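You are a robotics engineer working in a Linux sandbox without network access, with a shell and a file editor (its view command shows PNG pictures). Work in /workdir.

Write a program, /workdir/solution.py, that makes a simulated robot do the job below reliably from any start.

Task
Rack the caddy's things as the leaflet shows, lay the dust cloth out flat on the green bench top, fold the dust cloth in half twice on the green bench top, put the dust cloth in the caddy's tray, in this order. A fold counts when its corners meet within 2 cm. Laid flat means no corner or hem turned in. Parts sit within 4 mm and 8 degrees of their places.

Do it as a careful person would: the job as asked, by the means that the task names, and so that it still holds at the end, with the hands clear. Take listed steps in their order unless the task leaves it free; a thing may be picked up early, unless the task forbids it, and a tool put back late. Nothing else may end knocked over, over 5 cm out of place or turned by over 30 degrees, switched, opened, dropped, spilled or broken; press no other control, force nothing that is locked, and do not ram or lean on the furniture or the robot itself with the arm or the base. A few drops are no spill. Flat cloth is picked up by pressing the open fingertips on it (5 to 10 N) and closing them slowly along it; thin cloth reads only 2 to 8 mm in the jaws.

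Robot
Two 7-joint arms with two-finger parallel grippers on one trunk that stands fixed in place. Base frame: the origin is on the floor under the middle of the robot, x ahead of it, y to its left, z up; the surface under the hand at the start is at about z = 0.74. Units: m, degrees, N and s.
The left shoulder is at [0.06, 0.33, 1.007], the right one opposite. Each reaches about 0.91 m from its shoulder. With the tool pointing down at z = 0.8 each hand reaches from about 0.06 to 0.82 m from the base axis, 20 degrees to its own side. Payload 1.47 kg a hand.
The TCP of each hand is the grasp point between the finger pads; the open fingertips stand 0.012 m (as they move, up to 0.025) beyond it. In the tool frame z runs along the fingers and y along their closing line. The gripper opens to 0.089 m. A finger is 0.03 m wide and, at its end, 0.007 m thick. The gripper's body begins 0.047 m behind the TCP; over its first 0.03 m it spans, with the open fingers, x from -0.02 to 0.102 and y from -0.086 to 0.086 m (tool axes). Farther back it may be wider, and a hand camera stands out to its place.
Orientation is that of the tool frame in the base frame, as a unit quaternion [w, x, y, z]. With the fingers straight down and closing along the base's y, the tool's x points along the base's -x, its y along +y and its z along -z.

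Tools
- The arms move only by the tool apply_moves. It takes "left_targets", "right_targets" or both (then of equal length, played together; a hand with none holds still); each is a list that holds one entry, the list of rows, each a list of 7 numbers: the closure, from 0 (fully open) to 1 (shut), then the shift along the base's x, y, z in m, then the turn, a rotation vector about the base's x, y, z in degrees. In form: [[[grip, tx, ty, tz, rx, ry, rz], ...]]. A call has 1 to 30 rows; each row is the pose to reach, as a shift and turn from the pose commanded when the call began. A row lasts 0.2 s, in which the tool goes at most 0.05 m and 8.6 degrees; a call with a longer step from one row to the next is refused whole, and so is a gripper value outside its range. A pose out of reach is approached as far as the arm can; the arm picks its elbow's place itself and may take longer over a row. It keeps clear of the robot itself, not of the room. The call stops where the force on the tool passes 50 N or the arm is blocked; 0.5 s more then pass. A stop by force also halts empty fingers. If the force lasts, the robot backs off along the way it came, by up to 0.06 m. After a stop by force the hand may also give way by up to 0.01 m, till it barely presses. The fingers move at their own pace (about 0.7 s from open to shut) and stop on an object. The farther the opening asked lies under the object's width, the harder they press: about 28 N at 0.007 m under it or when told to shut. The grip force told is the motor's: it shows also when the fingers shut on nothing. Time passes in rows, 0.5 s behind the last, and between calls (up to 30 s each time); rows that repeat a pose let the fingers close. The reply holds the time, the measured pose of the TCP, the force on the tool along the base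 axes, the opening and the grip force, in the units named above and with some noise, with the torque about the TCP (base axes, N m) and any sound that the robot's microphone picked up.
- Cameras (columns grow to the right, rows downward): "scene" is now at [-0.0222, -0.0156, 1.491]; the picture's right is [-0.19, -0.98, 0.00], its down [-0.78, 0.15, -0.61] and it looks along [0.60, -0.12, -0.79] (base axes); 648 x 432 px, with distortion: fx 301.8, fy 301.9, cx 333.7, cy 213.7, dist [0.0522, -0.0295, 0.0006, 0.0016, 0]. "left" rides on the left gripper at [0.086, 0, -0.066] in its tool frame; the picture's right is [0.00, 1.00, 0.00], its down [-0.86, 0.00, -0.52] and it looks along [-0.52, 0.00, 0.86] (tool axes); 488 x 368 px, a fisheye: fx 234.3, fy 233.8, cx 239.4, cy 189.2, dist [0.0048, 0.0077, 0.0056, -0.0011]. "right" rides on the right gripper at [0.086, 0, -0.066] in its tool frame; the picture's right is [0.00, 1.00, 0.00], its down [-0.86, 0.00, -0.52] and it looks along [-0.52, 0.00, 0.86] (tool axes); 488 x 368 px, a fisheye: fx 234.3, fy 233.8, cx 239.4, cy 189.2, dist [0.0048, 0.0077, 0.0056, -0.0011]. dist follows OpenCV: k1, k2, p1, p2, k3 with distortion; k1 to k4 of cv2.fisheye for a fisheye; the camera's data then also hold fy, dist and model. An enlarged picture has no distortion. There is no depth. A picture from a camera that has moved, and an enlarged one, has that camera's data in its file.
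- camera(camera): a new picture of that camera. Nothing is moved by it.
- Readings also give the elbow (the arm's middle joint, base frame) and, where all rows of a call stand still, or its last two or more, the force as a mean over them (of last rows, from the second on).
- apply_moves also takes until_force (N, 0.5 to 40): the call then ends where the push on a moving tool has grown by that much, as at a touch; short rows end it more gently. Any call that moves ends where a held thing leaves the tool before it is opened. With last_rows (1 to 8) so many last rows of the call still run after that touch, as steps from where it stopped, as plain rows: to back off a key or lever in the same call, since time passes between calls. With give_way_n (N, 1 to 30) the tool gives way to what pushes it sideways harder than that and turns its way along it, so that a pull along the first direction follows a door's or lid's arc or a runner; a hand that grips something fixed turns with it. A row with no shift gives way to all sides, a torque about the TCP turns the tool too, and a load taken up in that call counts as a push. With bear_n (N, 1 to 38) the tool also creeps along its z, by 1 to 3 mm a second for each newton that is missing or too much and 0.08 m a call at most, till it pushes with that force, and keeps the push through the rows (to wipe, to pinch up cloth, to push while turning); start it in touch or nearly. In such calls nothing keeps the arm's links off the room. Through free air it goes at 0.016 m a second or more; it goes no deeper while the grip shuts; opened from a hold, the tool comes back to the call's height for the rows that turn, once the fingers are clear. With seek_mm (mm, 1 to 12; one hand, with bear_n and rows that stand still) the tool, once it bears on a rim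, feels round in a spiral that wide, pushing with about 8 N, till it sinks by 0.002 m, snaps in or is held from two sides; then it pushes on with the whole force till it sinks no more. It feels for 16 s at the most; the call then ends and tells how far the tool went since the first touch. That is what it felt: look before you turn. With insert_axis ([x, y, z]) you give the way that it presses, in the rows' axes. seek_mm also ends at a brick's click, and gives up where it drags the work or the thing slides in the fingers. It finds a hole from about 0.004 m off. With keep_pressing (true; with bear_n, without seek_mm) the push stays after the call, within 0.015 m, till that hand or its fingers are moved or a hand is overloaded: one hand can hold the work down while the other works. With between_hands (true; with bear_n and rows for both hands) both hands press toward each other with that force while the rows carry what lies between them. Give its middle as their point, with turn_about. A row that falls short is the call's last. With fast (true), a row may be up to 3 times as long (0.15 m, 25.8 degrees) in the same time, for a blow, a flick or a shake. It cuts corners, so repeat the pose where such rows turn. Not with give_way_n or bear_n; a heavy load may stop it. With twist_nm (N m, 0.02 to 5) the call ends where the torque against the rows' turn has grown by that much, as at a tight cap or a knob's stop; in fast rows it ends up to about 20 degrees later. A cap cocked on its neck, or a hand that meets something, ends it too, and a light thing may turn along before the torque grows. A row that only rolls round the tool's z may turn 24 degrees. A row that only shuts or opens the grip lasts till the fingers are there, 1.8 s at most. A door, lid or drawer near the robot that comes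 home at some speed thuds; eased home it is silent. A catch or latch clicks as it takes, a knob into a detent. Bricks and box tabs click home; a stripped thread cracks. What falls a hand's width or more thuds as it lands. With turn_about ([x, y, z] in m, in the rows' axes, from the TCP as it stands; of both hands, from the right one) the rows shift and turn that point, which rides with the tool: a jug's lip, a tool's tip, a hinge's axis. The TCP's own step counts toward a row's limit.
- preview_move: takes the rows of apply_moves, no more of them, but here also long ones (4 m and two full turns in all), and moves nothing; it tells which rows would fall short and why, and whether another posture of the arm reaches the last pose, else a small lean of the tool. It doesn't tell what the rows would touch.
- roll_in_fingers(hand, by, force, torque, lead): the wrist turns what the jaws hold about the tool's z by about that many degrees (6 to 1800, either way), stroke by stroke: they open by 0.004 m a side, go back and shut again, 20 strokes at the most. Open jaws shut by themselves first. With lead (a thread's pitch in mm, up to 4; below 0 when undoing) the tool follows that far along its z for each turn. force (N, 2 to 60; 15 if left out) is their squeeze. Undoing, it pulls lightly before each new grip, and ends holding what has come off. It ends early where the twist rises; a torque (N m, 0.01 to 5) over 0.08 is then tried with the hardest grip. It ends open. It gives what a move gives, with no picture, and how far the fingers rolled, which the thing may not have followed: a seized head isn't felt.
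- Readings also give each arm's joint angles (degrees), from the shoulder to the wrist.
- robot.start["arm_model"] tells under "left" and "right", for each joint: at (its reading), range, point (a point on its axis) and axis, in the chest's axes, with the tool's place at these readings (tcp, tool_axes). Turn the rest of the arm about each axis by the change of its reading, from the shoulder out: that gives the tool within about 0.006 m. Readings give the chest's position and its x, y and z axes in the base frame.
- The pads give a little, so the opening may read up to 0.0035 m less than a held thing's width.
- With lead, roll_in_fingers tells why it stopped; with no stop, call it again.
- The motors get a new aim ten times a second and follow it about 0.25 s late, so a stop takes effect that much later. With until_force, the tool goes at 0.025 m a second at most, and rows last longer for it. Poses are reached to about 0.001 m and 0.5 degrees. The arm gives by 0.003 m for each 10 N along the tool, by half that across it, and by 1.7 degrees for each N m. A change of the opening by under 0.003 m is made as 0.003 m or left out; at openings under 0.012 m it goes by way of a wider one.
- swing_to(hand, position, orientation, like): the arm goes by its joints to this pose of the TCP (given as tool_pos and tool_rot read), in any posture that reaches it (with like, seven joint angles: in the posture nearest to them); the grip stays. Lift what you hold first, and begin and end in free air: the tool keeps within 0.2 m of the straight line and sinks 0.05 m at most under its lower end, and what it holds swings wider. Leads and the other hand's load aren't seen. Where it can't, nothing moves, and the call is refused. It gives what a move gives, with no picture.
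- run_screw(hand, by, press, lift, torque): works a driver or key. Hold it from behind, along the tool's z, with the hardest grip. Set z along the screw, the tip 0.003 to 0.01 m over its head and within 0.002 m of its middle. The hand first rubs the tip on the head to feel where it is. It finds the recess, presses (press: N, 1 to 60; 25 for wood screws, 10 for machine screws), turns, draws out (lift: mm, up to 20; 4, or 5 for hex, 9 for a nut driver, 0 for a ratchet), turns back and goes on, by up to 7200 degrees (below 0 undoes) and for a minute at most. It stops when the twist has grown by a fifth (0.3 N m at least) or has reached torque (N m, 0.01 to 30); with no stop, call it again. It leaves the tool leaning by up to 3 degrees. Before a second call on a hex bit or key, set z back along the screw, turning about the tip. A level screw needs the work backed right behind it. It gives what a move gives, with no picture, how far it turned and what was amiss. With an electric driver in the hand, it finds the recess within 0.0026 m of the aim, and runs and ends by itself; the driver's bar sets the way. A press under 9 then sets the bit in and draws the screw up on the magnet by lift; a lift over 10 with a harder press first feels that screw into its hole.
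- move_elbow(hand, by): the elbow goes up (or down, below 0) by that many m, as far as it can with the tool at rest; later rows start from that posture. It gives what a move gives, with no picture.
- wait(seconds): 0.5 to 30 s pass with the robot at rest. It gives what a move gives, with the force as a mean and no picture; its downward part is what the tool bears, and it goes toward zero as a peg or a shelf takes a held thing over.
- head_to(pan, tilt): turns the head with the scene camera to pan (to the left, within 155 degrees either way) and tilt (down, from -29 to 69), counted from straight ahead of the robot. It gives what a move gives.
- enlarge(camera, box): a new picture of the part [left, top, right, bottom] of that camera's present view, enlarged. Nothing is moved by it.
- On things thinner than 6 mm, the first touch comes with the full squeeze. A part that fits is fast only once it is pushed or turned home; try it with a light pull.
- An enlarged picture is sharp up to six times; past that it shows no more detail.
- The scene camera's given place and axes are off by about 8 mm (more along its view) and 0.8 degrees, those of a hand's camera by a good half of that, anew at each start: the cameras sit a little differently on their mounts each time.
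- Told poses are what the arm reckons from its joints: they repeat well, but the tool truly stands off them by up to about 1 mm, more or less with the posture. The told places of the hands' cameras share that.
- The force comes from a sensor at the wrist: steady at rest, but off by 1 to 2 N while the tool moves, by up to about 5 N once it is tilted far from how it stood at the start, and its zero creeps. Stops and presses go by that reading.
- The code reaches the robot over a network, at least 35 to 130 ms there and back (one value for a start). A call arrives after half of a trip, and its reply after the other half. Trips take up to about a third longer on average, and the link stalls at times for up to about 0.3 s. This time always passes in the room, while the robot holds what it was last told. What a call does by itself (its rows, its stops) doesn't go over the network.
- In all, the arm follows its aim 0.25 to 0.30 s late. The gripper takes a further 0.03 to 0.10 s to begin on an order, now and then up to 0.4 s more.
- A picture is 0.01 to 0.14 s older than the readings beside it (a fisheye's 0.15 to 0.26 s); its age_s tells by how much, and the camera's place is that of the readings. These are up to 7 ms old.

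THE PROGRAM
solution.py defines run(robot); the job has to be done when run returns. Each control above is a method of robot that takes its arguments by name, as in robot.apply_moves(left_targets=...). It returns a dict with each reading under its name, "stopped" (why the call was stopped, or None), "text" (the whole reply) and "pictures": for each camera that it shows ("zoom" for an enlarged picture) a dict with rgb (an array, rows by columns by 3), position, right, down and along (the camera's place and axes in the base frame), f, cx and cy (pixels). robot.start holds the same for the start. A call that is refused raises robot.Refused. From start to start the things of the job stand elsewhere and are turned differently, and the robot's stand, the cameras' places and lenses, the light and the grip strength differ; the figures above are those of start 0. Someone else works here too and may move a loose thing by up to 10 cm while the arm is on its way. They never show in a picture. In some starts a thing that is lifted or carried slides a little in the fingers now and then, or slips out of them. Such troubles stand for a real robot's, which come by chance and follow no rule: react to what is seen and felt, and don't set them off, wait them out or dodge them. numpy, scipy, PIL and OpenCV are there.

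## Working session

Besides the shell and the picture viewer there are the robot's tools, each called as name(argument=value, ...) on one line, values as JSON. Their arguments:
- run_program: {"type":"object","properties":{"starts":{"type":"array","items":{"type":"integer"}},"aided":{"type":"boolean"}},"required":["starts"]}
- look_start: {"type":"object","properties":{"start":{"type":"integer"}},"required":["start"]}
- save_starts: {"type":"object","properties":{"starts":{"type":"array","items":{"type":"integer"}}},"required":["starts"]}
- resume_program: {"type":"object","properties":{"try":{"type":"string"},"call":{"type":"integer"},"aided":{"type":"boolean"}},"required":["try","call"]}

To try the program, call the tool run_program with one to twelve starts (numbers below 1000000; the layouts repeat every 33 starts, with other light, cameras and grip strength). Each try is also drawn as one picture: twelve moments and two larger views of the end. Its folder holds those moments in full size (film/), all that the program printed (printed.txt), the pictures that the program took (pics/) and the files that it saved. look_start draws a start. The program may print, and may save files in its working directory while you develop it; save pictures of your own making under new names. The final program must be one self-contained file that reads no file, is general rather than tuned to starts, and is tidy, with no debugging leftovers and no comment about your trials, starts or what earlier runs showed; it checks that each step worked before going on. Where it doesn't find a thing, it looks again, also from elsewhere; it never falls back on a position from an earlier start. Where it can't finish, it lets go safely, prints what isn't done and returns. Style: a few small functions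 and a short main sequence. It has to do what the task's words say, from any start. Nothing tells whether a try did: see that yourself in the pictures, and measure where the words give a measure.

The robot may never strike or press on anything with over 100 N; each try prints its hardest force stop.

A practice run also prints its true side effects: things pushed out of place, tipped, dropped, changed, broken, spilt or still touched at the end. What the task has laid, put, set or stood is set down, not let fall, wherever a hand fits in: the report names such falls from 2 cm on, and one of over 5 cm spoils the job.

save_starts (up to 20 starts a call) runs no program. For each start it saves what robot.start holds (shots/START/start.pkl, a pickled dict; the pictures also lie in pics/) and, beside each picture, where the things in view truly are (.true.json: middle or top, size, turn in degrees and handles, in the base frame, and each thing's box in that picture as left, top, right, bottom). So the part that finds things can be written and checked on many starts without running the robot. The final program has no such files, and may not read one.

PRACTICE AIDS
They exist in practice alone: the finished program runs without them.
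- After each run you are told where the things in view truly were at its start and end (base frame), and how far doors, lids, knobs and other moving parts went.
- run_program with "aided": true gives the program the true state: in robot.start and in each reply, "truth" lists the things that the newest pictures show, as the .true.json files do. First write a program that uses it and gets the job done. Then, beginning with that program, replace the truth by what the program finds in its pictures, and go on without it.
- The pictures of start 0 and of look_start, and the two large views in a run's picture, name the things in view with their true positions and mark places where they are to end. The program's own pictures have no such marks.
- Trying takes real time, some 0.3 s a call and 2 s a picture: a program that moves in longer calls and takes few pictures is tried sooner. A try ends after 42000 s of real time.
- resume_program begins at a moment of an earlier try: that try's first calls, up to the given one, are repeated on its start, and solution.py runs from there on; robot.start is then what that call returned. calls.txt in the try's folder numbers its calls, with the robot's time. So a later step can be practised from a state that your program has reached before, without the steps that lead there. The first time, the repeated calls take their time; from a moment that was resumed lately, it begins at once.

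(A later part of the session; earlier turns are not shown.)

```bash
cd /workdir; cat dev/cl3.py; cat dev/cl4.py; cat /tmp/m.py
```

```text
import os,sys
START=int('0'+''.join(c for c in os.getcwd().split('start')[-1].split('_')[0] if c.isdigit()))
S=0.34
def U(v): v=np.array(v,float)[:2]; return v/np.linalg.norm(v)
def tip(p): return p[:3]+0.0245*rotation(p).apply([0,0,1])
def at_tip(p,xyz): q=p.copy(); q[:3]+=np.array(xyz)-tip(p); return q
def tip_pose(h,xy,z,ridge,w,lean=0,yaw=None,up=0.06):
    az=heading(np.array(xy)-SHOULDER[h]); yaw=wrap(ridge,az,180) if yaw is None else yaw
    way=unit(wrap(ridge,az,180))
    for a in range(lean,62,2):
        p=at_tip(pose(xy,0,yaw,a*way,w),[*xy,z+0.015*np.sin(np.radians(a))])
        if slack(h,P(p,dz=up))>0: break
    return p
def reach(h,xyz,yaw,lean=(0,0),w=0):
    way=unit(heading(np.array(xyz[:2])-SHOULDER[h]))
    for a in range(0,62,2):
        p=at_tip(pose((0,0),0,yaw,np.array(lean)+a*way,w),xyz)
        if slack(h,p)>0: break
    return p
def held(g,h): return g.now[h+'_gripper_width']>0.0006
def touch(g,hands):
    for k in range(3):
        todo=[h for h in hands if k==0 or g.now[h+'_contact_force'][2]<1.0]
        if not todo or (k and len(hands)==1): return
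        g.move(**{h:P(g.at(h),dz=-0.05) for h in todo},step=0.005,opts=dict(until_force=3))
        hands=todo
def pinch(g,force=7,gap=0.012,fix={},n=2,up=0.03,**ps):
    g.move(**{h:[leaned(h,P(p,dz=0.04)),P(p,dz=gap)] for h,p in ps.items()})
    touch(g,list(ps))
    g.move(**{h:g.at(h) for h in ps},hold=3,opts=dict(bear_n=force)); g.log('bear',ps); g.pinched={h:g.at(h) for h in ps}
    n=10 if fix else n; fs=list(np.linspace(0,0.72,n)[1:])+[1] if n>2 else [0.5,1]
    g.move(**{h:[P(g.at(h),dxy=fix.get(h,0)*p[6]/2*f,w=p[6]*(1-f)) for f in fs] for h,p in ps.items()},hold=3 if fix else 1,opts=dict(bear_n=force)); g.log('shut',ps)
    g.move(**{h:P(g.at(h),dz=up,w=0) for h in ps},step=0.015); g.log('lift',ps)
    return [h for h in ps if not held(g,h)]
def grab(g,make,hands=SIDE,gap=0.012,force=7,**kw):
    todo=list(hands)
    for k in range(3):
        ps={h:make(h,k) for h in todo}
        if k: g.move(**{h:P(g.at(h),w=ps[h][6]) for h in todo})
        todo=pinch(g,gap=gap,force=force+3*k,**kw,**ps)
        if not todo: return
        print('MISSED',todo,k)
        for h in todo: g.call('camera',camera=h)
    raise Abort('no grip')
def ground(p,uv,z):
    d=p['along']+np.outer((uv[:,0]-p['cx'])/p['f'],p['right'])+np.outer((uv[:,1]-p['cy'])/p.get('fy',p['f']),p['down'])
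    return (p['position']+d*((z-p['position'][2])/d[:,2:]))[:,:2]
def look(g,c,tag,r=0.2):
    g.move(**{h:leaned(h,P(g.at(h),dz=0.05)) for h in SIDE if g.at(h)[2]<0.9} or {'right':g.at('right')})
    g.move(left=pose((0.36,0.47),1.0,np.clip(g.at('left')[3],-90,90),width=0.05),right=leaned('right',pose((c[0]-0.05,c[1]),1.07,0,(12,0)),0),step=0.048,turn=8.3)
    p=g.call('enlarge',camera='right',box=[60,40,420,280])['pictures']['zoom']; g.pic={k:np.array(v) if isinstance(v,list) else v for k,v in p.items()}
    return g.cloth(tag)
def outline(g,z):
    a=cv2.GaussianBlur(g.pic['rgb'].astype(np.float32),(0,0),1.0)+1; m=((a[...,0]/a[...,1]>1.35)&(a[...,2]/a[...,0]<0.40)).astype(np.uint8)
    m=cv2.morphologyEx(m,cv2.MORPH_OPEN,np.ones((5,5))); c=max(cv2.findContours(m,cv2.RETR_EXTERNAL,cv2.CHAIN_APPROX_NONE)[0],key=cv2.contourArea)[:,0]
    return ground(g.pic,c.astype(float),z)+g.off
def sides(o,a):
    (cx,cy),_,t=cv2.minAreaRect((o*1000).astype(np.float32)); a=unit(wrap(t,heading(a),90)); n=np.array([a[1],-a[0]]); c=np.array([cx,cy])/1000
    u,v=(o-c)@a,(o-c)@n; mu,mv=np.ptp(u)/2,np.ptp(v)/2
    e=[np.median(u[(abs(v)<0.6*mv)&(u*s>0)]) for s in(-1,1)]; f=[np.median(v[(abs(u)<0.6*mu)&(v*s>0)]) for s in(-1,1)]
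    return c+a*np.mean(e)+n*np.mean(f),a,n,e[1]-e[0],f[1]-f[0]
def spreadof(C): return round(1000*max(np.linalg.norm(p[:2]-q[:2]) for p in C for q in C))
def aside(g,hands=SIDE):
    def way(h):
        p=g.at(h); e=pose((0.36,0.47*SIDE[h]),1.0,p[3],width=0.04); e[3]=np.clip(e[3],-120,120)
        return [leaned(h,P(p,dz=0.05)),e]
    g.move(**{h:way(h) for h in hands},step=0.048,turn=8.3)
def goto(g,**ps):
    g.move(**{h:[leaned(h,P(p,z=0.88))] for h,p in ps.items()},step=0.048,turn=8.3)
def corner_pose(h,C,k,other,mode,w,k_try=0,z=0.742,ins=0.0,lean=0,yaw=None):
    a=U(C[(k+1)%4]-C[k]);b=U(C[(k-1)%4]-C[k])
    if (k+1)%4!=other: a,b=b,a
    e=ins+0.006*k_try; w=w+0.008*k_try
    da,db,ridge={'perp':(w/2+0.006+e,0.013+e,heading(b)),'par':(0.012+e,w/2+0.006+e,heading(a)),'diag':(w/2+0.004+e,w/2+0.004+e,heading(a+b))}[mode]
    return tip_pose(h,C[k,:2]+da*a+db*b,z,ridge,w,lean=lean,yaw=None if yaw is None else wrap(ridge,yaw,180))
def spread(g,along,way,yc,x0,release,tag):
    turn=wrap(90-heading(along)); yaw={h:g.at(h)[3]+turn for h in SIDE}; ln={h:np.zeros(2) for h in SIDE}
    d=np.linalg.norm(tip(g.at('left'))-tip(g.at('right')))/2-0.004
    def B(x,z,half,lean=0): return {h:reach(h,[x,yc+SIDE[h]*half,z],yaw[h],(lean,0)) for h in SIDE}
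    g.move(**{h:reach(h,[*tip(g.at(h))[:2],0.93],g.at(h)[3],g.at(h)[4:6]) for h in SIDE},step=0.035)
    xh=max(x0-0.04,0.24) if way==1 else 0.52
    m=(tip(g.at('left'))+tip(g.at('right')))/2; m[:2]=0.7*m[:2]+0.3*np.array([xh,yc]); m[2]=1.09; al=unit(heading(along)+turn*0.4)
    g.move(**{h:[reach(h,m+SIDE[h]*d*np.r_[al,0],yaw[h]-0.6*turn),B(xh,1.10,max(d,0.10))[h]] for h in SIDE},step=0.04);g.log('hang')
    if not all(held(g,h) for h in SIDE): raise Abort('lost')
    g.move(**B(xh,1.10,0.17),step=0.005,opts=dict(until_force=2));g.log('taut')
    half=min(0.165,(tip(g.at('left'))[1]-tip(g.at('right'))[1])/2-0.003)
    xe=x0+0.015
    if way==-1: pts=[(xe+0.31,1.05,0),(xe+0.265,1.005,0),(xe+0.035,0.775,0),(xe+0.005,0.76,0),(xe,0.752,0)]
    else: pts=[(xh,1.08,0),(xh,0.95,0),(x0+0.12,0.81,10),(x0+0.305,0.765,25),(x0+0.33,0.754,25)]
    g.move(**B(*pts[0][:2],half,pts[0][2]),step=0.035,hold=1)
    g.move(**{h:[B(x,z,half,l)[h] for x,z,l in pts[1:]] for h in SIDE},step=0.025);g.log('laid');g.cloth('laid')
    if release=='open':
        g.move(**{h:P(g.at(h),w=0.04,dz=0.003) for h in SIDE},hold=1)
    else:
        g.move(**{h:g.at(h) for h in SIDE},hold=3,opts=dict(bear_n=4))
        d={}
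        for h in SIDE:
            p=g.at(h);n=unit(p[3]+90);n*=np.sign(n@np.array([way,SIDE[h]]));d[h]=[P(p,dxy=n*release/2*f,w=release*f) for f in(0.35,0.7,1)]
        g.move(**d,opts=dict(bear_n=4));g.log('unpinch')
    return look(g,[x0+0.17,yc,0.74],tag)
def from_tray(g,pair,modes,w,yc,x0):
    C=np.array(g.thing('dust cloth')['own_corners']);k=dict(zip(SIDE,pair));o=dict(zip(SIDE,pair[::-1]))
    def make(h,t): return corner_pose(h,C,k[h],o[h],modes[h[0]],w,t,z=0.7465,ins=0.008 if k[h]==2 else 0.002,lean=30 if h=='right' and (pair[0]==3 or modes['r']=='par') else 0,
        yaw=(-80 if pair[0]==3 else 45) if h=='left' else None)
    for h in('right','left'): g.swing(h,leaned(h,P(make(h,0),z=0.9)))
    grab(g,make,gap=0.03)
    return spread(g,C[pair[0]]-C[pair[1]],1 if pair[0]==3 else -1,yc,x0,'open','lay1')
def relay(g,C,mode,w,release,yc,x0,way,tag):
    best=None
    for k in range(4):
        i,j=k,(k+1)%4
        if C[i,1]<C[j,1]: i,j=j,i
        L=np.linalg.norm(C[i,:2]-C[j,:2]); m=(C[i]+C[j])/2; wy=1 if m[0]>C[:,0].mean() else -1
        sc=min(L,0.285)-5*max(0,max(C[i,2],C[j,2])-0.745)+0.05*way*(m[0]-C[:,0].mean())/0.15
        if best is None or sc>best[0]: best=(sc,i,j,L)
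    _,i,j,L=best; al=U(C[i]-C[j]); body=C.mean(0)[:2]-(C[i]+C[j])[:2]/2; wy=1 if body@np.array([al[1],-al[0]])<0 else -1
    print('relay',i,j,round(L,3),wy); k=dict(left=i,right=j);o=dict(left=j,right=i)
    n=np.array([al[1],-al[0]])*-wy; D=C.copy()
    for a,b in((i,j),(j,i)):
        r=[q for q in((a+1)%4,(a-1)%4) if q!=b][0]; D[r,:2]=C[a,:2]+0.3*n
    def make(h,t): return corner_pose(h,D,k[h],o[h],mode,w,t,lean=24 if wy==1 and mode!='par' else 0,yaw=90*SIDE[h] if mode=='par' else None)
    goto(g,**{h:make(h,0) for h in SIDE}); grab(g,make,force=9,fix={h:-SIDE[h]*al*1.1 for h in SIDE})
    return spread(g,al,wy,yc,x0,release,tag),wy
def order(C):
    C=C[:,:2];c=C.mean(0);a=np.array([heading(p-c) for p in C])
    return [C[np.argmin(abs(wrap(a-t)))] for t in(135,-135,-45,45)]  # near-left near-right far-right far-left
def lay(g,hands,d,hang,end,stroke,drag=0.04,pic=False):
    t={h:tip(g.at(h))[:2] for h in hands};p0={h:g.at(h) for h in hands};m=np.mean(list(t.values()),0); shift=end-d*(hang+drag)-m
    def K(s,z,f=1): return {h:reach(h,[*(t[h]+f*shift+d*s),0.74+z],p0[h][3],p0[h][4:6]) for h in hands}
    g.move(**K(0,hang+0.025,0),step=0.02);g.log('up',hands)
    if pic: g.zoom([*m,0.83],0.15)
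    g.move(**{h:[K(*k)[h] for k in[(0,hang+0.015),(0.04,hang-0.02),(hang+drag-0.03,0.035),(hang+drag,0.012)]] for h in hands},step=0.02,turn=6);g.log('down',hands)
    g.move(**{h:P(g.at(h),w=0.024) for h in hands},hold=1)
    g.move(**{h:[leaned(h,P(g.at(h),dz=0.008)),leaned(h,P(g.at(h),dxy=d*stroke,dz=0.012)),leaned(h,P(g.at(h),dxy=d*stroke,dz=0.05))] for h in hands},step=0.012)
def fold1(g,C,c,way,w,stroke):
    Q=order(C);m=dict(left=(Q[0]+Q[3])/2,right=(Q[1]+Q[2])/2);a=U(m['left']-m['right']);d=np.array([a[1],-a[0]])*way
    def make(h,t): return tip_pose(h,m[h]-SIDE[h]*a*(0.025+0.01*t),0.742,heading(a),w+0.01*t,yaw=wrap(heading(a*SIDE[h]),90*SIDE[h]))
    goto(g,**{h:make(h,0) for h in SIDE});grab(g,make);lay(g,SIDE,d,0.17-w/2,(m['left']+m['right'])/2+d*(0.07-w/2),stroke)
    C=look(g,c,'fold1'); s=C[np.argsort(C[:,1])]; print('RESULT fold1',spreadof(s[:2]),spreadof(s[2:])); return C
def tipz(w): return np.interp(w,[0,.02,.035,.05,.07,.089],[.0241,.025,.0245,.0228,.0184,.012])
def unpinch(g,h,w,force=5,fix=0):
    g.move(**{h:g.at(h)},hold=3,opts=dict(bear_n=force)); q=g.at(h)
    g.move(**{h:[P(q,dxy=-fix*w/2*f,w=min(w*f,OPEN)) for f in(0.25,0.5,0.75,1.0)]},opts=dict(bear_n=force)); g.move(**{h:P(g.at(h),dz=0.05)})
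def squeeze(g,p,force,n,fix=0):
    h='right'; g.move(right=[P(p,dz=0.04),P(p,dz=0.012)]); touch(g,[h]); g.move(right=g.at(h),hold=3,opts=dict(bear_n=force)); q=g.at(h); w=p[6]
    ws=list(np.linspace(w,0.013,n+1)[1:])+[0]
    g.move(right=[P(q,dxy=fix*(w-v)/2,dz=tipz(v)-tipz(w) if n>3 else 0,w=v) for v in ws],hold=3,opts=dict(bear_n=force)); g.log('shut',[h])
    return g.now['right_gripper_width']
def fold2(g,c,tries,release):
    m,a,n,la,ln=sides(outline(g,0.746),unit(90)); print('strip',m.round(3),round(heading(a),1),round(la,3),round(ln,3))
    goto(g,right=tip_pose('right',m,0.745,heading(n),tries[0][0]))
    for w,force,n_ in tries:
        p=tip_pose('right',m,0.745,heading(n),w); got=squeeze(g,p,force,n_)
        g.move(right=P(g.at('right'),dz=0.02),step=0.01); print('PINCH2',w,force,n_,got,g.now['right_gripper_width']); g.zoom([*m,0.76],0.11)
        if 0.0031<g.now['right_gripper_width']<0.0075: break
        g.move(right=P(g.at('right'),dz=-0.018),step=0.01); unpinch(g,'right',w)
    else: raise Abort('no two layers')
    lay1(g,-a,0.17-w/2,m-a*(0.01-w/2),release,w/2)
    if release=='stay': return a
    C=look(g,c,'fold2'); print('RESULT fold2',spreadof(C),g.thing('dust cloth')['lies_open']); return a
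def lay1(g,d,hang,end,release,ridge,drag=0.04):
    h='right'; p0=g.at(h); t=tip(p0)[:2]; s0=end-d*(hang+drag)
    K=lambda xy,z: reach(h,[*xy,0.74+z],p0[3])
    g.move(right=K(t,hang+0.025),step=0.02,turn=6);g.log('up',[h]); g.zoom([*t,0.83],0.14)
    g.move(right=[K(s0+d*s,z) for s,z in[(0,hang+0.015),(0.04,hang-0.02),(hang+drag-0.03,0.035),(hang+drag,0.012)]],step=0.02,turn=6); g.zoom([*end,0.76],0.09); g.cloth('down')
    if release=='stay':
        g.move(right=P(g.at(h),w=OPEN),hold=4); g.zoom([*end,0.76],0.09); C=g.cloth('stay'); print('RESULT fold2',spreadof(C)); return
    g.move(right=P(g.at(h),w=0.03),hold=1)
    g.move(right=[P(g.at(h),dz=0.008),P(g.at(h),dxy=d*release,dz=0.012),P(g.at(h),dxy=d*release,dz=0.06)],step=0.012); g.zoom([*end,0.76],0.09)
def nose(N,a,n,tilt,w):
    t=np.radians(tilt); z=np.r_[a*np.sin(t),-np.cos(t)]; y=np.r_[a*np.cos(t),np.sin(t)]; c=np.array(N)+y*w/2-z*tipz(w)
    return pose(c,c[2],heading(n),a*tilt,w)
def carry(g,c,a,kind,**k):
    h='right'
    if kind=='again':
        e=tip(g.at(h))[:2]; g.move(right=[P(g.at(h),dz=-0.008),P(g.at(h),dz=-0.008,w=0.04),P(g.at(h),dz=0.004,w=0)],hold=1); hang=0.14
    else:
        m,a,n,la,ln=sides(outline(g,0.75),a); print('packet',m.round(3),round(heading(a),1),round(la,3),round(ln,3)); e=m-a*la/2; hang=0.15
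    if kind=='scoop':
        t=42; z=0.74+0.007*np.sin(np.radians(t))+0.001; w=k['w']; Q=lambda s,dz,w=w: nose([*(e+a*s),z+dz],a,n,t,w)
        g.move(right=[Q(-0.02,0.08),Q(-0.02,0.012)],step=0.045,turn=8); touch(g,[h]); z+=g.at(h)[2]-Q(0,0)[2]+0.0012; print('nose z',z)
        if k.get('pin'):
            p=at_tip(pose((0,0),0,0,-a*15,0),[*(e+a*0.11),0.75]); g.move(left=[P(p,dz=0.08),P(p,dz=0.02)],step=0.045); touch(g,['left'])
        g.move(right=Q(-0.02,0)); g.move(right=Q(k['go'],k.get('rise',0)),step=k['step'],hold=1); g.zoom([*e,0.76],0.07)
        g.move(right=[Q(k['go'],k.get('rise',0)+0.004*f,w*(1-f)) for f in(0.25,0.5,0.7,1)],hold=2); g.zoom([*e,0.76],0.07)
        if k.get('pin'): g.move(left=[P(g.at('left'),dz=0.05),pose((0.36,0.47),1.0,0,width=0.05)],step=0.048)
    if kind=='wide':
        p=tip_pose(h,e+a*k['at'],0.75,heading(n),OPEN); goto(g,right=p); squeeze(g,p,k['force'],k['n'],a*k['fix']); g.zoom([*e,0.76],0.09); hang=0.17-k['at']-0.04
    print('GRIP',kind,g.now['right_gripper_width'])
    if not held(g,h): raise Abort('no grip')
    if kind=='wide' and k['at']>0.06:
        p=g.at(h); g.move(right=P(p,dz=0.10),step=0.02); g.zoom([*m,0.80],0.12); g.move(right=[P(p,dz=0.05),P(p,dz=0.03,dxy=-a*0.03),P(p,dz=0.004,dxy=-a*0.01)],step=0.01); unpinch(g,h,OPEN)
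    else: lay1(g,-a,hang,e,0.03,0)
    C=look(g,c,'carry'); print('RESULT carry',spreadof(C),g.thing('dust cloth')['lies_open']); return a,spreadof(C)
def look(g,c,tag,r=0.2):
    g.move(**{h:leaned(h,P(g.at(h),dz=0.05)) for h in SIDE if g.at(h)[2]<0.86} or {'right':g.at('right')})
    g.move(left=pose((0.40,0.42),1.0,np.clip(g.at('left')[3],-135,90),width=0.05),right=leaned('right',pose((c[0]-0.05,c[1]),1.07,0,(12,0)),0),step=0.048,turn=8.3)
    p=g.call('enlarge',camera='right',box=[60,40,420,280])['pictures']['zoom']; g.pic={k:np.array(v) if isinstance(v,list) else v for k,v in p.items()}
    return g.cloth(tag)
CFG=dict(spread=12,near=0.068,far=0.068)
def pair(m,e,z,w,lean):
    out={}
    for h in SIDE:
        l=lean+(CFG['spread']+max(lean,0)/3 if h=='left' else 0); xy=m+e*(-CFG['near'] if h=='left' else CFG['far'])
        out[h]=at_tip(pose((0,0),0,wrap(heading(-SIDE[h]*e),heading(xy-SHOULDER[h])),l*e,w),[*xy,z+0.015*np.sin(np.radians(abs(l)))])
    return out
def least_lean(e,*pts):
    l=next(l for l in range(-4,50,2) if all(slack(h,p)>0 for m,z in pts for h,p in pair(m,e,z,0,l).items())); print('lean',l); return l
def shift(ps,**k): return {h:P(p,**k) for h,p in ps.items()}
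def now(g): return {h:g.at(h) for h in SIDE}
def squeeze2(g,ps,force,n,fix=0):
    g.move(**{h:[P(p,dz=0.10,dxy=(0,SIDE[h]*0.12)),P(p,dz=0.08)] for h,p in ps.items()},step=0.048,turn=8.3)
    g.move(**shift(ps,dz=0.012)); touch(g,list(ps)); g.move(**now(g),hold=3,opts=dict(bear_n=force)); q=now(g); w=ps['right'][6]; g.log('bear')
    ws=list(np.linspace(w,0.013,n+1)[1:])+[0]
    g.move(**{h:[P(q[h],dxy=fix*(w-v)/2,dz=tipz(v)-tipz(w) if n>3 else 0,w=v) for v in ws] for h in ps},hold=3,opts=dict(bear_n=force)); g.log('shut')
    g.move(**shift(now(g),dz=0.02),step=0.01); print('PINCH2',w,force,n,[g.now[h+'_gripper_width'] for h in SIDE])
def lay2(g,e,lean,d,hang,end,stroke,drag=0.04,pics=True,wopen=0.03,low=0.012,s=0.068,step=0.02):
    t=(tip(g.at('left'))+tip(g.at('right')))[:2]/2; s0=end-d*(hang+drag); K=lambda xy,z,w=0: pair(xy,e,0.74+z,w,lean)
    g.move(**K(t,hang+0.025),step=0.02); g.log('up')
    g.move(**{h:[K(s0+d*s_,z)[h] for s_,z in[(0,hang+0.015),(0.04,hang-0.02),(hang+drag-0.03,0.035),(hang+drag,low)]] for h in SIDE},step=step); g.cloth('down')
    g.move(**K(end,low,wopen),hold=1)
    g.move(**{h:[K(end,low+0.008,wopen)[h],K(end+d*stroke,low+0.012,wopen)[h],K(end+d*stroke,0.10,wopen)[h]] for h in SIDE},step=0.014)
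def report(g,c,tag):
    C=look(g,c,tag); print('RESULT',tag,spreadof(C),g.thing('dust cloth')['lies_open'],np.round((C-C.mean(0))*1000).astype(int).tolist()); return C
def fold2(g,c,w=0.085,force=7,n=3,stroke=0.04,bias=0,**k):
    m,a,e,la,ln=sides(outline(g,0.746),unit(90)); print('strip',m.round(3),round(heading(a),1),round(la,3),round(ln,3))
    lean=least_lean(e,(m+a*0.11,0.90),(m-a*0.1,0.8)); ps=pair(m+a*bias,e,0.743,w,lean)
    enter(g,ps)
    squeeze2(g,ps,force,n); lay2(g,e,lean,-a,0.17-w/2,m-a*0.06,stroke,**k); return report(g,c,'fold2')
def regrip(g,c,w=0.065,pin=0.045,force=7,n=8,stroke=0.04,tag='carry',**k):
    m,a,e,la,ln=sides(outline(g,0.75),unit(90)); print('packet',m.round(3),round(heading(a),1),round(la,3),round(ln,3))
    lean=least_lean(e,(m+a*0.12,0.90),(m-a*0.1,0.85)); inner=m-a*(la/2-pin)
    squeeze2(g,pair(inner-a*w/2,e,0.745,w,lean),force,n,a); lay2(g,e,lean,-a,la-pin,inner,stroke,**k); return report(g,c,tag)
def nudge(g,xy,d,far):
    h='right'; p=tip_pose(h,xy,0.74,heading(d)+90,0)
    g.move(right=[P(p,dz=0.06),P(p,dz=0.01)],step=0.048,turn=8.3); touch(g,[h]); q=P(g.at(h),dz=0.0008)
    g.move(right=[q,P(q,dxy=d*far)],step=0.008,hold=1); g.zoom([*xy,0.75],0.06); g.cloth('pushed'); g.move(right=[P(q,dxy=d*(far-0.01)),P(q,dxy=d*(far-0.01),dz=0.06)],step=0.02); C=g.cloth('nudged')
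    print('RESULT nudge',spreadof(C),np.round((C-C.mean(0))*1000).astype(int).tolist()); return C

def enter(g,ps):
    g.move(right=P(ps['right'],z=0.95,dxy=(-0.03,-0.15)),step=0.048,turn=8.3); g.swing('left',P(ps['left'],z=0.98,dxy=(0,0.25)))
def fold1(g,C,c,hem,w=0.05,stroke=0.03):
    Q=order(C);m=dict(left=(Q[0]+Q[3])/2,right=(Q[1]+Q[2])/2);a=U(m['left']-m['right']);d=np.array([a[1],-a[0]]); mid=(m['left']+m['right'])/2
    def make(h,t): return tip_pose(h,m[h]-SIDE[h]*a*(0.025+0.01*t)+d*0.002,0.742,heading(a),w+0.01*t,yaw=wrap(heading(a*SIDE[h]),90*SIDE[h]))
    goto(g,**{h:make(h,0) for h in SIDE});grab(g,make);lay(g,SIDE,d,0.17-w/2,np.array([hem+0.17-w/2,mid[1]]),stroke,drag=0.03)
    C=look(g,c,'fold1'); s=C[np.argsort(C[:,1])]; print('RESULT fold1',spreadof(s[:2]),spreadof(s[2:])); return C
def classic(g,c,w=0.06,pin=0.035,force=7,n=8,release='open',low=0.012):
    m,a,e,la,ln=sides(outline(g,0.746),unit(90)); print('strip',m.round(3),round(heading(a),1),round(la,3),round(ln,3))
    r=la/2-pin; lean=least_lean(e,(m+a*la/2,0.80),(m,0.88),(m-a*la/2,0.82)); ps=pair(m-a*(r+w/2),e,0.743,w,lean); enter(g,ps)
    squeeze2(g,ps,force,n,a); K=lambda s,z,w=0: pair(m+a*s,e,0.74+z,w,lean)
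    def go(pts,**k): g.move(**{h:[K(*p)[h] for p in pts] for h in SIDE},**k)
    go([(-r+0.03,0.05),(-0.02,r-0.025),(0.02,r-0.025),(r-0.03,0.045),(r-0.003,low)],step=0.02); g.cloth('down')
    if release=='open': go([(r,low,0.03),(r+0.005,low+0.01,0.06),(r+0.005,0.09,0.06)],step=0.012,gstep=0.015)
    if release=='wide': go([(r+0.012,low,0.03),(r+0.035,low,0.08),(r+0.035,0.09,0.08)],step=0.012,gstep=0.015)
    if release=='stroke': go([(r,low,0.03),(r,low+0.006,0.03),(r+0.06,low+0.006,0.03),(r+0.06,0.09,0.03)],step=0.012,gstep=0.015)
    if release=='up': go([(r,low,0.014),(r,low,0.014),(r+0.01,0.05,0.014),(r+0.01,0.09,0.03)],step=0.012)
    return report(g,c,'fold2')
def fold1(g,C,c,hem,w=0.05,stroke=0.03,way=1):
    Q=order(C);m=dict(left=(Q[0]+Q[3])/2,right=(Q[1]+Q[2])/2);a=U(m['left']-m['right']);d=np.array([a[1],-a[0]])*way; mid=(m['left']+m['right'])/2
    def make(h,t): return tip_pose(h,m[h]-SIDE[h]*a*(0.025+0.01*t)-d*0.002,0.742,heading(a),w+0.01*t,yaw=wrap(heading(a*SIDE[h]),90*SIDE[h]))
    goto(g,**{h:make(h,0) for h in SIDE});grab(g,make);lay(g,SIDE,d,0.17-w/2,np.array([hem+(0.17-w/2 if way==1 else w/2),mid[1]]),stroke,drag=0.03)
    C=look(g,c,'fold1'); s=C[np.argsort(C[:,1])]; print('RESULT fold1',spreadof(s[:2]),spreadof(s[2:])); return C
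def solo(xy,z,ridge,w,lean): 
    way=unit(wrap(ridge,heading(np.array(xy)-SHOULDER['right']),180)); return at_tip(pose((0,0),0,heading(way),lean*way,w),[*xy,z+0.015*np.sin(np.radians(lean))])
def solo_lean(ridge,*pts):
    l=next(l for l in range(0,60,2) if all(slack('right',solo(xy,z,ridge,0,l))>0 for xy,z in pts)); print('lean',l); return l
def classic1(g,c,q,pin=0.035,w=0.06,low=0.010,over=-0.006):
    m,a,e,la,ln=sides(outline(g,0.746),unit(90)); print('strip',m.round(3),round(heading(a),1),round(la,3),round(ln,3))
    m=m+e*(q-ln/2); r=la/2-pin; lean=solo_lean(heading(e),(m+a*(r+0.03),0.78),(m,0.87)); K=lambda s,z,w=0: solo(m+a*s,0.74+z,heading(e),w,lean)
    p=tip_pose('right',m-a*(r+w/2),0.743,heading(e),w); goto(g,right=p); print('GRIP classic',squeeze(g,p,7,8,a))
    g.move(right=[P(g.at('right'),dz=0.015),K(-r+0.03,0.05),K(-0.02,r-0.025)],step=0.02); g.zoom([*m,0.79],0.13)
    g.move(right=[K(0.02,r-0.025),K(r-0.03,0.045),K(r+over,low)],step=0.02); g.cloth('down'); g.zoom([*(m+a*0.1),0.75],0.10)
    g.move(right=[K(r+over,low,0.03),K(r+0.06,low,0.03),leaned('right',K(r+0.06,0.08,0.03))],step=0.012,gstep=0.015)
    return report(g,c,'fold2')
def by_hem(g,c,q,side,pin=0.04,w=0.065,low=0.010,stroke=0.05,drag=0.04):
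    m,a,e,la,ln=sides(outline(g,0.75),unit(90)); print('packet',m.round(3),round(heading(a),1),round(la,3),round(ln,3))
    d,n,L,W=(a,e,la,ln) if side=='open' else (-e,-a,ln,la)
    at=m+d*(L/2-pin)+n*(q-W/2); hang=L-pin; end=at+(np.array([0,c[1]-m[1]]) if side=='open' else 0); s0=end-d*(hang+drag)
    p=tip_pose('right',at+d*w/2,0.745,heading(n),w); goto(g,right=p); print('GRIP',side,q,squeeze(g,p,7,8,-d)); yaw=p[3]
    K=lambda xy,z,w=0: reach('right',[*xy,0.74+z],yaw,w=w); top=np.hypot(hang,W-q)*0.5+hang*0.5
    g.move(right=[P(g.at('right'),dz=0.015),K(at-d*0.07,0.09),K(at-d*0.11,top+0.03)],step=0.02,turn=6); g.zoom([*m,0.83],0.14)
    g.move(right=[K(s0+d*s,z) for s,z in[(0,top+0.015),(0.04,hang-0.02),(hang+drag-0.03,0.035),(hang+drag,low)]],step=0.02,turn=6); g.cloth('down'); g.zoom([*(end-d*0.04),0.75],0.10)
    g.move(right=[K(end+d*0.03,low,0.06),K(end+d*0.03,low,0.06),K(end+d*(0.03+stroke),low,0.06),K(end+d*(0.03+stroke),0.08,0.06)],step=0.012,gstep=0.02)
    return report(g,c,'carry')
def mid_edge(g,c,x0,w=0.089):
    m,a,n,la,ln=sides(outline(g,0.746),unit(90)); print('strip',m.round(3),round(heading(a),1),round(la,3),round(ln,3))
    p=tip_pose('right',m,0.745,heading(n),w); goto(g,right=p); print('GRIP mid',squeeze(g,p,7,8)); hang=0.17-w/2; y=m[1]
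    K=lambda x,z,yaw=90,w=0: reach('right',[x,y,0.74+z],yaw,w=w)
    g.move(right=[K(m[0],hang+0.04,p[3]),K(x0-0.015,hang+0.04),K(x0-0.015,0.04)],step=0.025,turn=6,hold=2); g.zoom([x0,y,0.74],0.12)
    g.move(right=[K(x0+0.03,0.03),K(x0+0.18,0.012)],step=0.015); g.cloth('down')
    g.move(right=[K(x0+0.18,0.012,w=0.03),K(x0+0.18,0.02,w=0.03),K(x0+0.22,0.024,w=0.03),K(x0+0.22,0.09,w=0.03)],step=0.012)
    return report(g,c,'fold2')
V={6:('A',0.085,[('open',0.085),('open',0.05)]),10:('A',0.055,[('open',0.05),('hem',0.085)]),21:('A',0.07,[('hem',0.085),('open',0.085)]),
   1:('A',0.085,[('open',0.065),('hem',0.06)]),5:('A',0.07,[('hem',0.06),('open',0.065)]),24:('A',0.055,[('open',0.085),('open',0.04)]),
   14:('B',),12:('B',),15:('B',),19:('E',),20:('E',),28:('E',)}
def run(robot):
    if '/runs/' in os.getcwd(): sys.stdout=open('log.txt','w',buffering=1)
    g=Rig(robot); v=V[START]; g.off=np.zeros(2)
    for h in SIDE: g.park(h)
    g.call('head_to',pan=0,tilt=50); g.scene=g.call('camera',camera='scene')['pictures']['scene']
    x0=g.thing('green bench top')['top'][0]-0.32; yc=float(np.clip(np.mean(g.thing('dust cloth')['own_corners'],0)[1]-0.345,-0.08,0.02)); c=[x0+0.17,yc,0.74]; print('at',x0,yc)
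    try:
        C=from_tray(g,(1,2),dict(l='par',r='par'),0.045,yc,x0); way=1
        for k in range(3):
            C,wy=relay(g,C,'perp',0.05,0.055,yc,x0,way,f'lay{k+2}'); way=-wy
            if g.thing('dust cloth')['lies_open']>0.93: break
        else: return
        g.off=C.mean(0)[:2]-sides(outline(g,0.742),unit(90))[0]; print('off',g.off)
        fold1(g,C,c,max(x0+0.045,0.36 if v[0]=='B' else 0),way=-1 if v[0]=='B' else 1)
        if v[0]=='A':
            C=classic1(g,c,v[1])
            for side,q in v[2]:
                if spreadof(C)>80: break
                C=by_hem(g,c,q,side)
        if v[0]=='B':
            CFG.update(spread=16,near=0.07,far=0.055); C=fold2(g,c,bias=0.004)
            for k in range(2):
                if spreadof(C)>80: break
                C=regrip(g,c)
        if v[0]=='E': mid_edge(g,c,x0)
    except Abort as e: print('ABORT',e); g.log('abort'); g.call('camera',camera='scene')
```

```bash
cd /workdir; cat dev/cam.py dev/kin.py dev/fake.py dev/sheet.py dev/show.py dev/logs.sh
```

```text
import numpy as np, cv2, json, pickle, glob
def load(path):
    path=path[:-4] if path.endswith('.png') else path
    p=json.load(open(path+'.json'))
    for k in('position','right','down','along','dist'):
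        if k in p:p[k]=np.array(p[k])
    p['rgb']=cv2.imread(path+'.png')[:,:,::-1].copy();return p
def project(p,X):
    d=np.asarray(X,float)-p['position'];z=d@p['along'];x=d@p['right']/z;y=d@p['down']/z
    m=p.get('model');k=p.get('dist')
    if m=='fisheye':
        r=np.hypot(x,y)+1e-12;t=np.arctan2(r*np.abs(z),z);t2=t*t;s=np.sign(z)*t*(1+t2*(k[0]+t2*(k[1]+t2*(k[2]+t2*k[3]))))/r;x=x*s;y=y*s
    elif m=='radial':
        r2=np.minimum(x*x+y*y,2.5);s=1+r2*(k[0]+r2*(k[1]+r2*k[4]));x,y=x*s+2*k[2]*x*y+k[3]*(r2+2*x*x),y*s+k[2]*(r2+2*y*y)+2*k[3]*x*y
    return np.stack([p['cx']+p['f']*x,p['cy']+p.get('fy',p['f'])*y],-1)
def ortho(p,x0,x1,y0,y1,z,res):
    X,Y=np.meshgrid(np.arange(x1,x0,-res),np.arange(y1,y0,-res),indexing='ij')
    u=project(p,np.stack([X,Y,np.full_like(X,z)],-1)).astype(np.float32)
    return cv2.remap(p['rgb'],u[...,0],u[...,1],cv2.INTER_LINEAR)
def truth(i):
    th={}
    for c in('scene','left','right'):
        for t in json.load(open(f'/workdir/shots/{i%33}/pics/000_{c}.true.json'))['things']:
            th[(t['name'],tuple(t.get('centre',t.get('top'))))]=t
    o={}
    for (n,_),t in th.items(): o[n if n not in o else n+'2']=t
    return o
def tile(ims,n):
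    h=max(i.shape[0] for i in ims);w=max(i.shape[1] for i in ims)
    o=np.zeros((-(-len(ims)//n)*h,n*w,3),np.uint8)
    for k,i in enumerate(ims):
        if i.ndim==2:i=np.dstack([i]*3)
        o[k//n*h:k//n*h+i.shape[0],k%n*w:k%n*w+i.shape[1]]=i
    return o
def save(n,rgb): cv2.imwrite(n,np.ascontiguousarray(rgb[:,:,::-1]))
import numpy as np, pickle
from scipy.spatial.transform import Rotation as Rot
class Arm:
    def __init__(s,m,chest):
        s.at=np.array(m['at']);s.rng=np.array(m['range']);s.pt=np.array(m['point'])+chest;s.ax=np.array(m['axis']);s.ax/=np.linalg.norm(s.ax,axis=1)[:,None]
        s.tcp=np.array(m['tcp'])+chest;s.R=np.array(m['tool_axes']).T
    def fk(s,q):
        R=np.eye(3);t=np.zeros(3);pts=[];axs=[]
        Rs=Rot.from_rotvec(s.ax*np.radians(q-s.at)[:,None]).as_matrix()
        for i in range(7):
            pts.append(R@s.pt[i]+t);axs.append(R@s.ax[i])
            t=t+R@(s.pt[i]-Rs[i]@s.pt[i]);R=R@Rs[i]
        return R@s.tcp+t,R@s.R,np.array(pts),np.array(axs)
    def ik(s,p,R,q0,n=60):
        q=np.array(q0,float)
        for _ in range(n):
            P,Q,pts,axs=s.fk(q)
            e=np.r_[p-P,0.3*Rot.from_matrix(R@Q.T).as_rotvec()]
            if np.linalg.norm(e)<2e-4: break
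            J=np.r_[np.cross(axs,P-pts).T,0.3*axs.T]
            dq=np.degrees(J.T@np.linalg.solve(J@J.T+4e-4*np.eye(6),e))
            q=np.clip(q+dq*min(1,20/np.abs(dq).max()),s.rng[:,0]+2,s.rng[:,1]-2)
        return q,np.linalg.norm(e)
def down(yaw,lean=0,toward=0):
    R=Rot.from_euler('z',yaw,degrees=True)*Rot.from_euler('x',180,degrees=True)
    a=np.radians(toward)
    return (Rot.from_rotvec(np.radians(lean)*np.array([np.sin(a),-np.cos(a),0]))*R).as_matrix()
def arms(i=0):
    d=pickle.load(open(f'/workdir/shots/{i}/start.pkl','rb'))
    return {h:Arm(d['arm_model'][h],np.array(d['chest position'])) for h in('left','right')}
if __name__=='__main__':
    A=arms()
    d=pickle.load(open(f'/workdir/shots/9/start.pkl','rb'))
    for h in A: print(A[h].fk(np.array(d[h+'_joint angles']))[:2],d[h+'_tool_pos'])
    for h,sg in(('left',1),('right',-1)):
        q,e=A[h].ik(np.array([0.25,0.65*sg,1.05]),down(60*sg),[-60,-15,0,115,0,80,0]);print(h,q.round(),e)
    for z in(0.75,0.85,0.95,1.05):
      for lean in(0,15,30,45,60):
        r=0.5;q=np.array([0,0,0,110,0,60,0.])
        while True:
            q2,e=A['right'].ik(np.array([0.06+r,-0.33,z]),down(0,lean),q)
            if e>1e-3:break
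            q=q2;r+=0.005
        print(z,lean,round(r-0.005,3),q.round(),end=' | ')
      print()
"""Kinematic stand-in for the robot: checks calls for form, step limits and reach; no physics."""
import sys,os,pickle,json,numpy as np
sys.path.insert(0,'/workdir/dev')
from scipy.spatial.transform import Rotation as Rot
import kin,cam
class Fake:
    class Refused(Exception):pass
    def __init__(s,i):
        s.start=pickle.load(open(f'/workdir/shots/{i%33}/start.pkl','rb'));s.r={k:v for k,v in s.start.items()};s.start['truth']=s.r['truth']=list(cam.truth(i).values());s.A=kin.arms(i%33);s.calls=0;s.bad=0
    def pose(s,h):
        w,x,y,z=s.r[h+'_tool_rot'];return np.array(s.r[h+'_tool_pos']),Rot.from_quat([x,y,z,w])
    def set(s,h,p,R,q0=None):
        q,e=s.A[h].ik(p,R.as_matrix(),s.r[h+'_joint angles'] if q0 is None else q0)
        if e>0.002: s.bad+=1;print('UNREACHABLE call',s.calls,h,p.round(3),round(e,3),q.round()) if s.bad<6 else 0
        x,y,z,w=R.as_quat();s.r[h+'_tool_pos']=p.tolist();s.r[h+'_tool_rot']=[w,x,y,z];s.r[h+'_joint angles']=q.tolist()
    def clear(s):
        P=[]
        for h in s.A:
            t,R,pts,_=s.A[h].fk(np.array(s.r[h+'_joint angles']));c=[pts[3],pts[5],pts[6],t-0.06*R[:,2]]
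            P.append(np.concatenate([np.linspace(a,b,8) for a,b in zip(c,c[1:])]))
        d=np.linalg.norm(P[0][:,None]-P[1],axis=2).min()
        if d<0.13: print('ARMS CLOSE call',s.calls,round(d,3))
    def apply_moves(s,**k):
        s.calls+=1
        for h in s.A:
            if h+'_targets' in k:
                rows=np.array(k[h+'_targets'][0]);assert 1<=len(rows)<=30 and np.isfinite(rows).all();p,R=s.pose(h);a=np.zeros(7)
                for r in rows:
                    assert np.linalg.norm(r[1:4]-a[1:4])<=0.05 and np.degrees((Rot.from_rotvec(r[4:],degrees=True)*Rot.from_rotvec(a[4:],degrees=True).inv()).magnitude())<=8.6,(a,r);a=r
                    s.set(h,p+r[1:4],Rot.from_rotvec(r[4:],degrees=True)*R)
        s.clear();s.r['t']+=0.2*len(rows)+0.6;return dict(s.r)
    def swing_to(s,hand,position,orientation,like=None):
        s.calls+=1;w,x,y,z=orientation;s.set(hand,np.array(position),Rot.from_quat([x,y,z,w]),like);s.clear();s.r['t']+=3;return dict(s.r)
    def enlarge(s,**k): s.calls+=1;return dict(s.r,pictures={'zoom':s.start['pictures']['scene']})
    def __getattr__(s,n): return lambda **k: dict(s.r)
if __name__=='__main__':
    for i in map(int,sys.argv[1:]):
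        os.makedirs(f'/tmp/f/start{i}',exist_ok=True);os.chdir(f'/tmp/f/start{i}');ns={};exec(open('/workdir/solution.py').read(),ns);f=Fake(i)
        if 'look' in ns:
            old=ns['look']
            def look(g,c,tag,r=0):
                old(g,c,tag);c=np.array(c);g.c=c
                return np.array([[c[0]+a,c[1]+b,0.74] for a,b in((.165,.17),(-.165,.17),(-.165,-.17),(.165,-.17))])
            ns['outline']=lambda g,z:g.c[:2]+np.array([[np.cos(t),np.sin(t)] for t in np.linspace(0,6.28,200)]).clip(-.6,.6)*.15
            ns['look']=look;ns['Rig'].cloth=lambda *a:np.zeros((4,3));ns['spreadof']=lambda C:5;f.r['right_gripper_width']=0.004
        ns['held']=lambda *a:True;ns['touch']=lambda *a:None;next(t for t in f.r['truth'] if t['name']=='dust cloth')['lies_open']=1;ns['Rig'].log=lambda *a:None;ns['run'](f);print(i,'t',round(f.r['t']),'calls',f.calls)
import sys,glob
sys.path.insert(0,'/workdir/dev')
from cam import *
rows=[];n=int(sys.argv[2]);s=float(sys.argv[3]);sel=sys.argv[4] if len(sys.argv)>4 else ':'
for d in sorted(glob.glob('/workdir/runs/'+sys.argv[1]+'*')):
    fs=eval(f"sorted(glob.glob(d+'/pics/*zoom.png'))[{sel}]")[:n];r=[]
    for f in fs:
        i=cv2.imread(f);k=s*648/i.shape[1];k=min(k,s*432/i.shape[0]);i=cv2.resize(i,None,fx=k,fy=k,interpolation=cv2.INTER_AREA);cv2.putText(i,d.split('start')[-1]+':'+f.split('/')[-1][:3],(3,14),0,0.45,(0,255,255),1);r.append(i)
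    rows+=r+[np.zeros((1,1,3),np.uint8)]*(n-len(r))
cv2.imwrite('/tmp/a.png',tile(rows,n))
import sys,glob
sys.path.insert(0,'/workdir/dev')
from cam import *
d=sorted(glob.glob('/workdir/runs/*'+sys.argv[1]+'*'))[-1] if not sys.argv[1].startswith('L') else sorted(glob.glob('/workdir/runs/*'))[-1]
fs=[f for f in sorted(glob.glob(d+'/pics/*.png')) if not f.split('/')[-1].startswith('000')]
sel=sys.argv[2] if len(sys.argv)>2 else ':'
kind=sys.argv[5] if len(sys.argv)>5 else ''
fs=[f for f in fs if kind in f.split('/')[-1]]
fs=eval(f'fs[{sel}]') if ':' in sel else [fs[int(i)] for i in sel.split(',')]
n=int(sys.argv[3]) if len(sys.argv)>3 else 3; s=float(sys.argv[4]) if len(sys.argv)>4 else 0.75
ims=[]
for f in fs:
    i=cv2.resize(cv2.imread(f),None,fx=s,fy=s,interpolation=cv2.INTER_AREA if s<1 else cv2.INTER_CUBIC);cv2.putText(i,f.split('/')[-1][:-4],(3,14),0,0.45,(0,255,255),1);ims.append(i)
cv2.imwrite('/tmp/a.png',tile(ims,n));print(d,len(fs))
#!/bin/bash
# usage: logs.sh RUNPREFIX pattern
for d in /workdir/runs/$1_start*; do echo "== $d"; grep -E "${2:-.}" $d/log.txt | sed 's/, /,/g; s/ {}//; s/0\.\([0-9]\)/.\1/g' | cut -c1-${3:-200}; done
```

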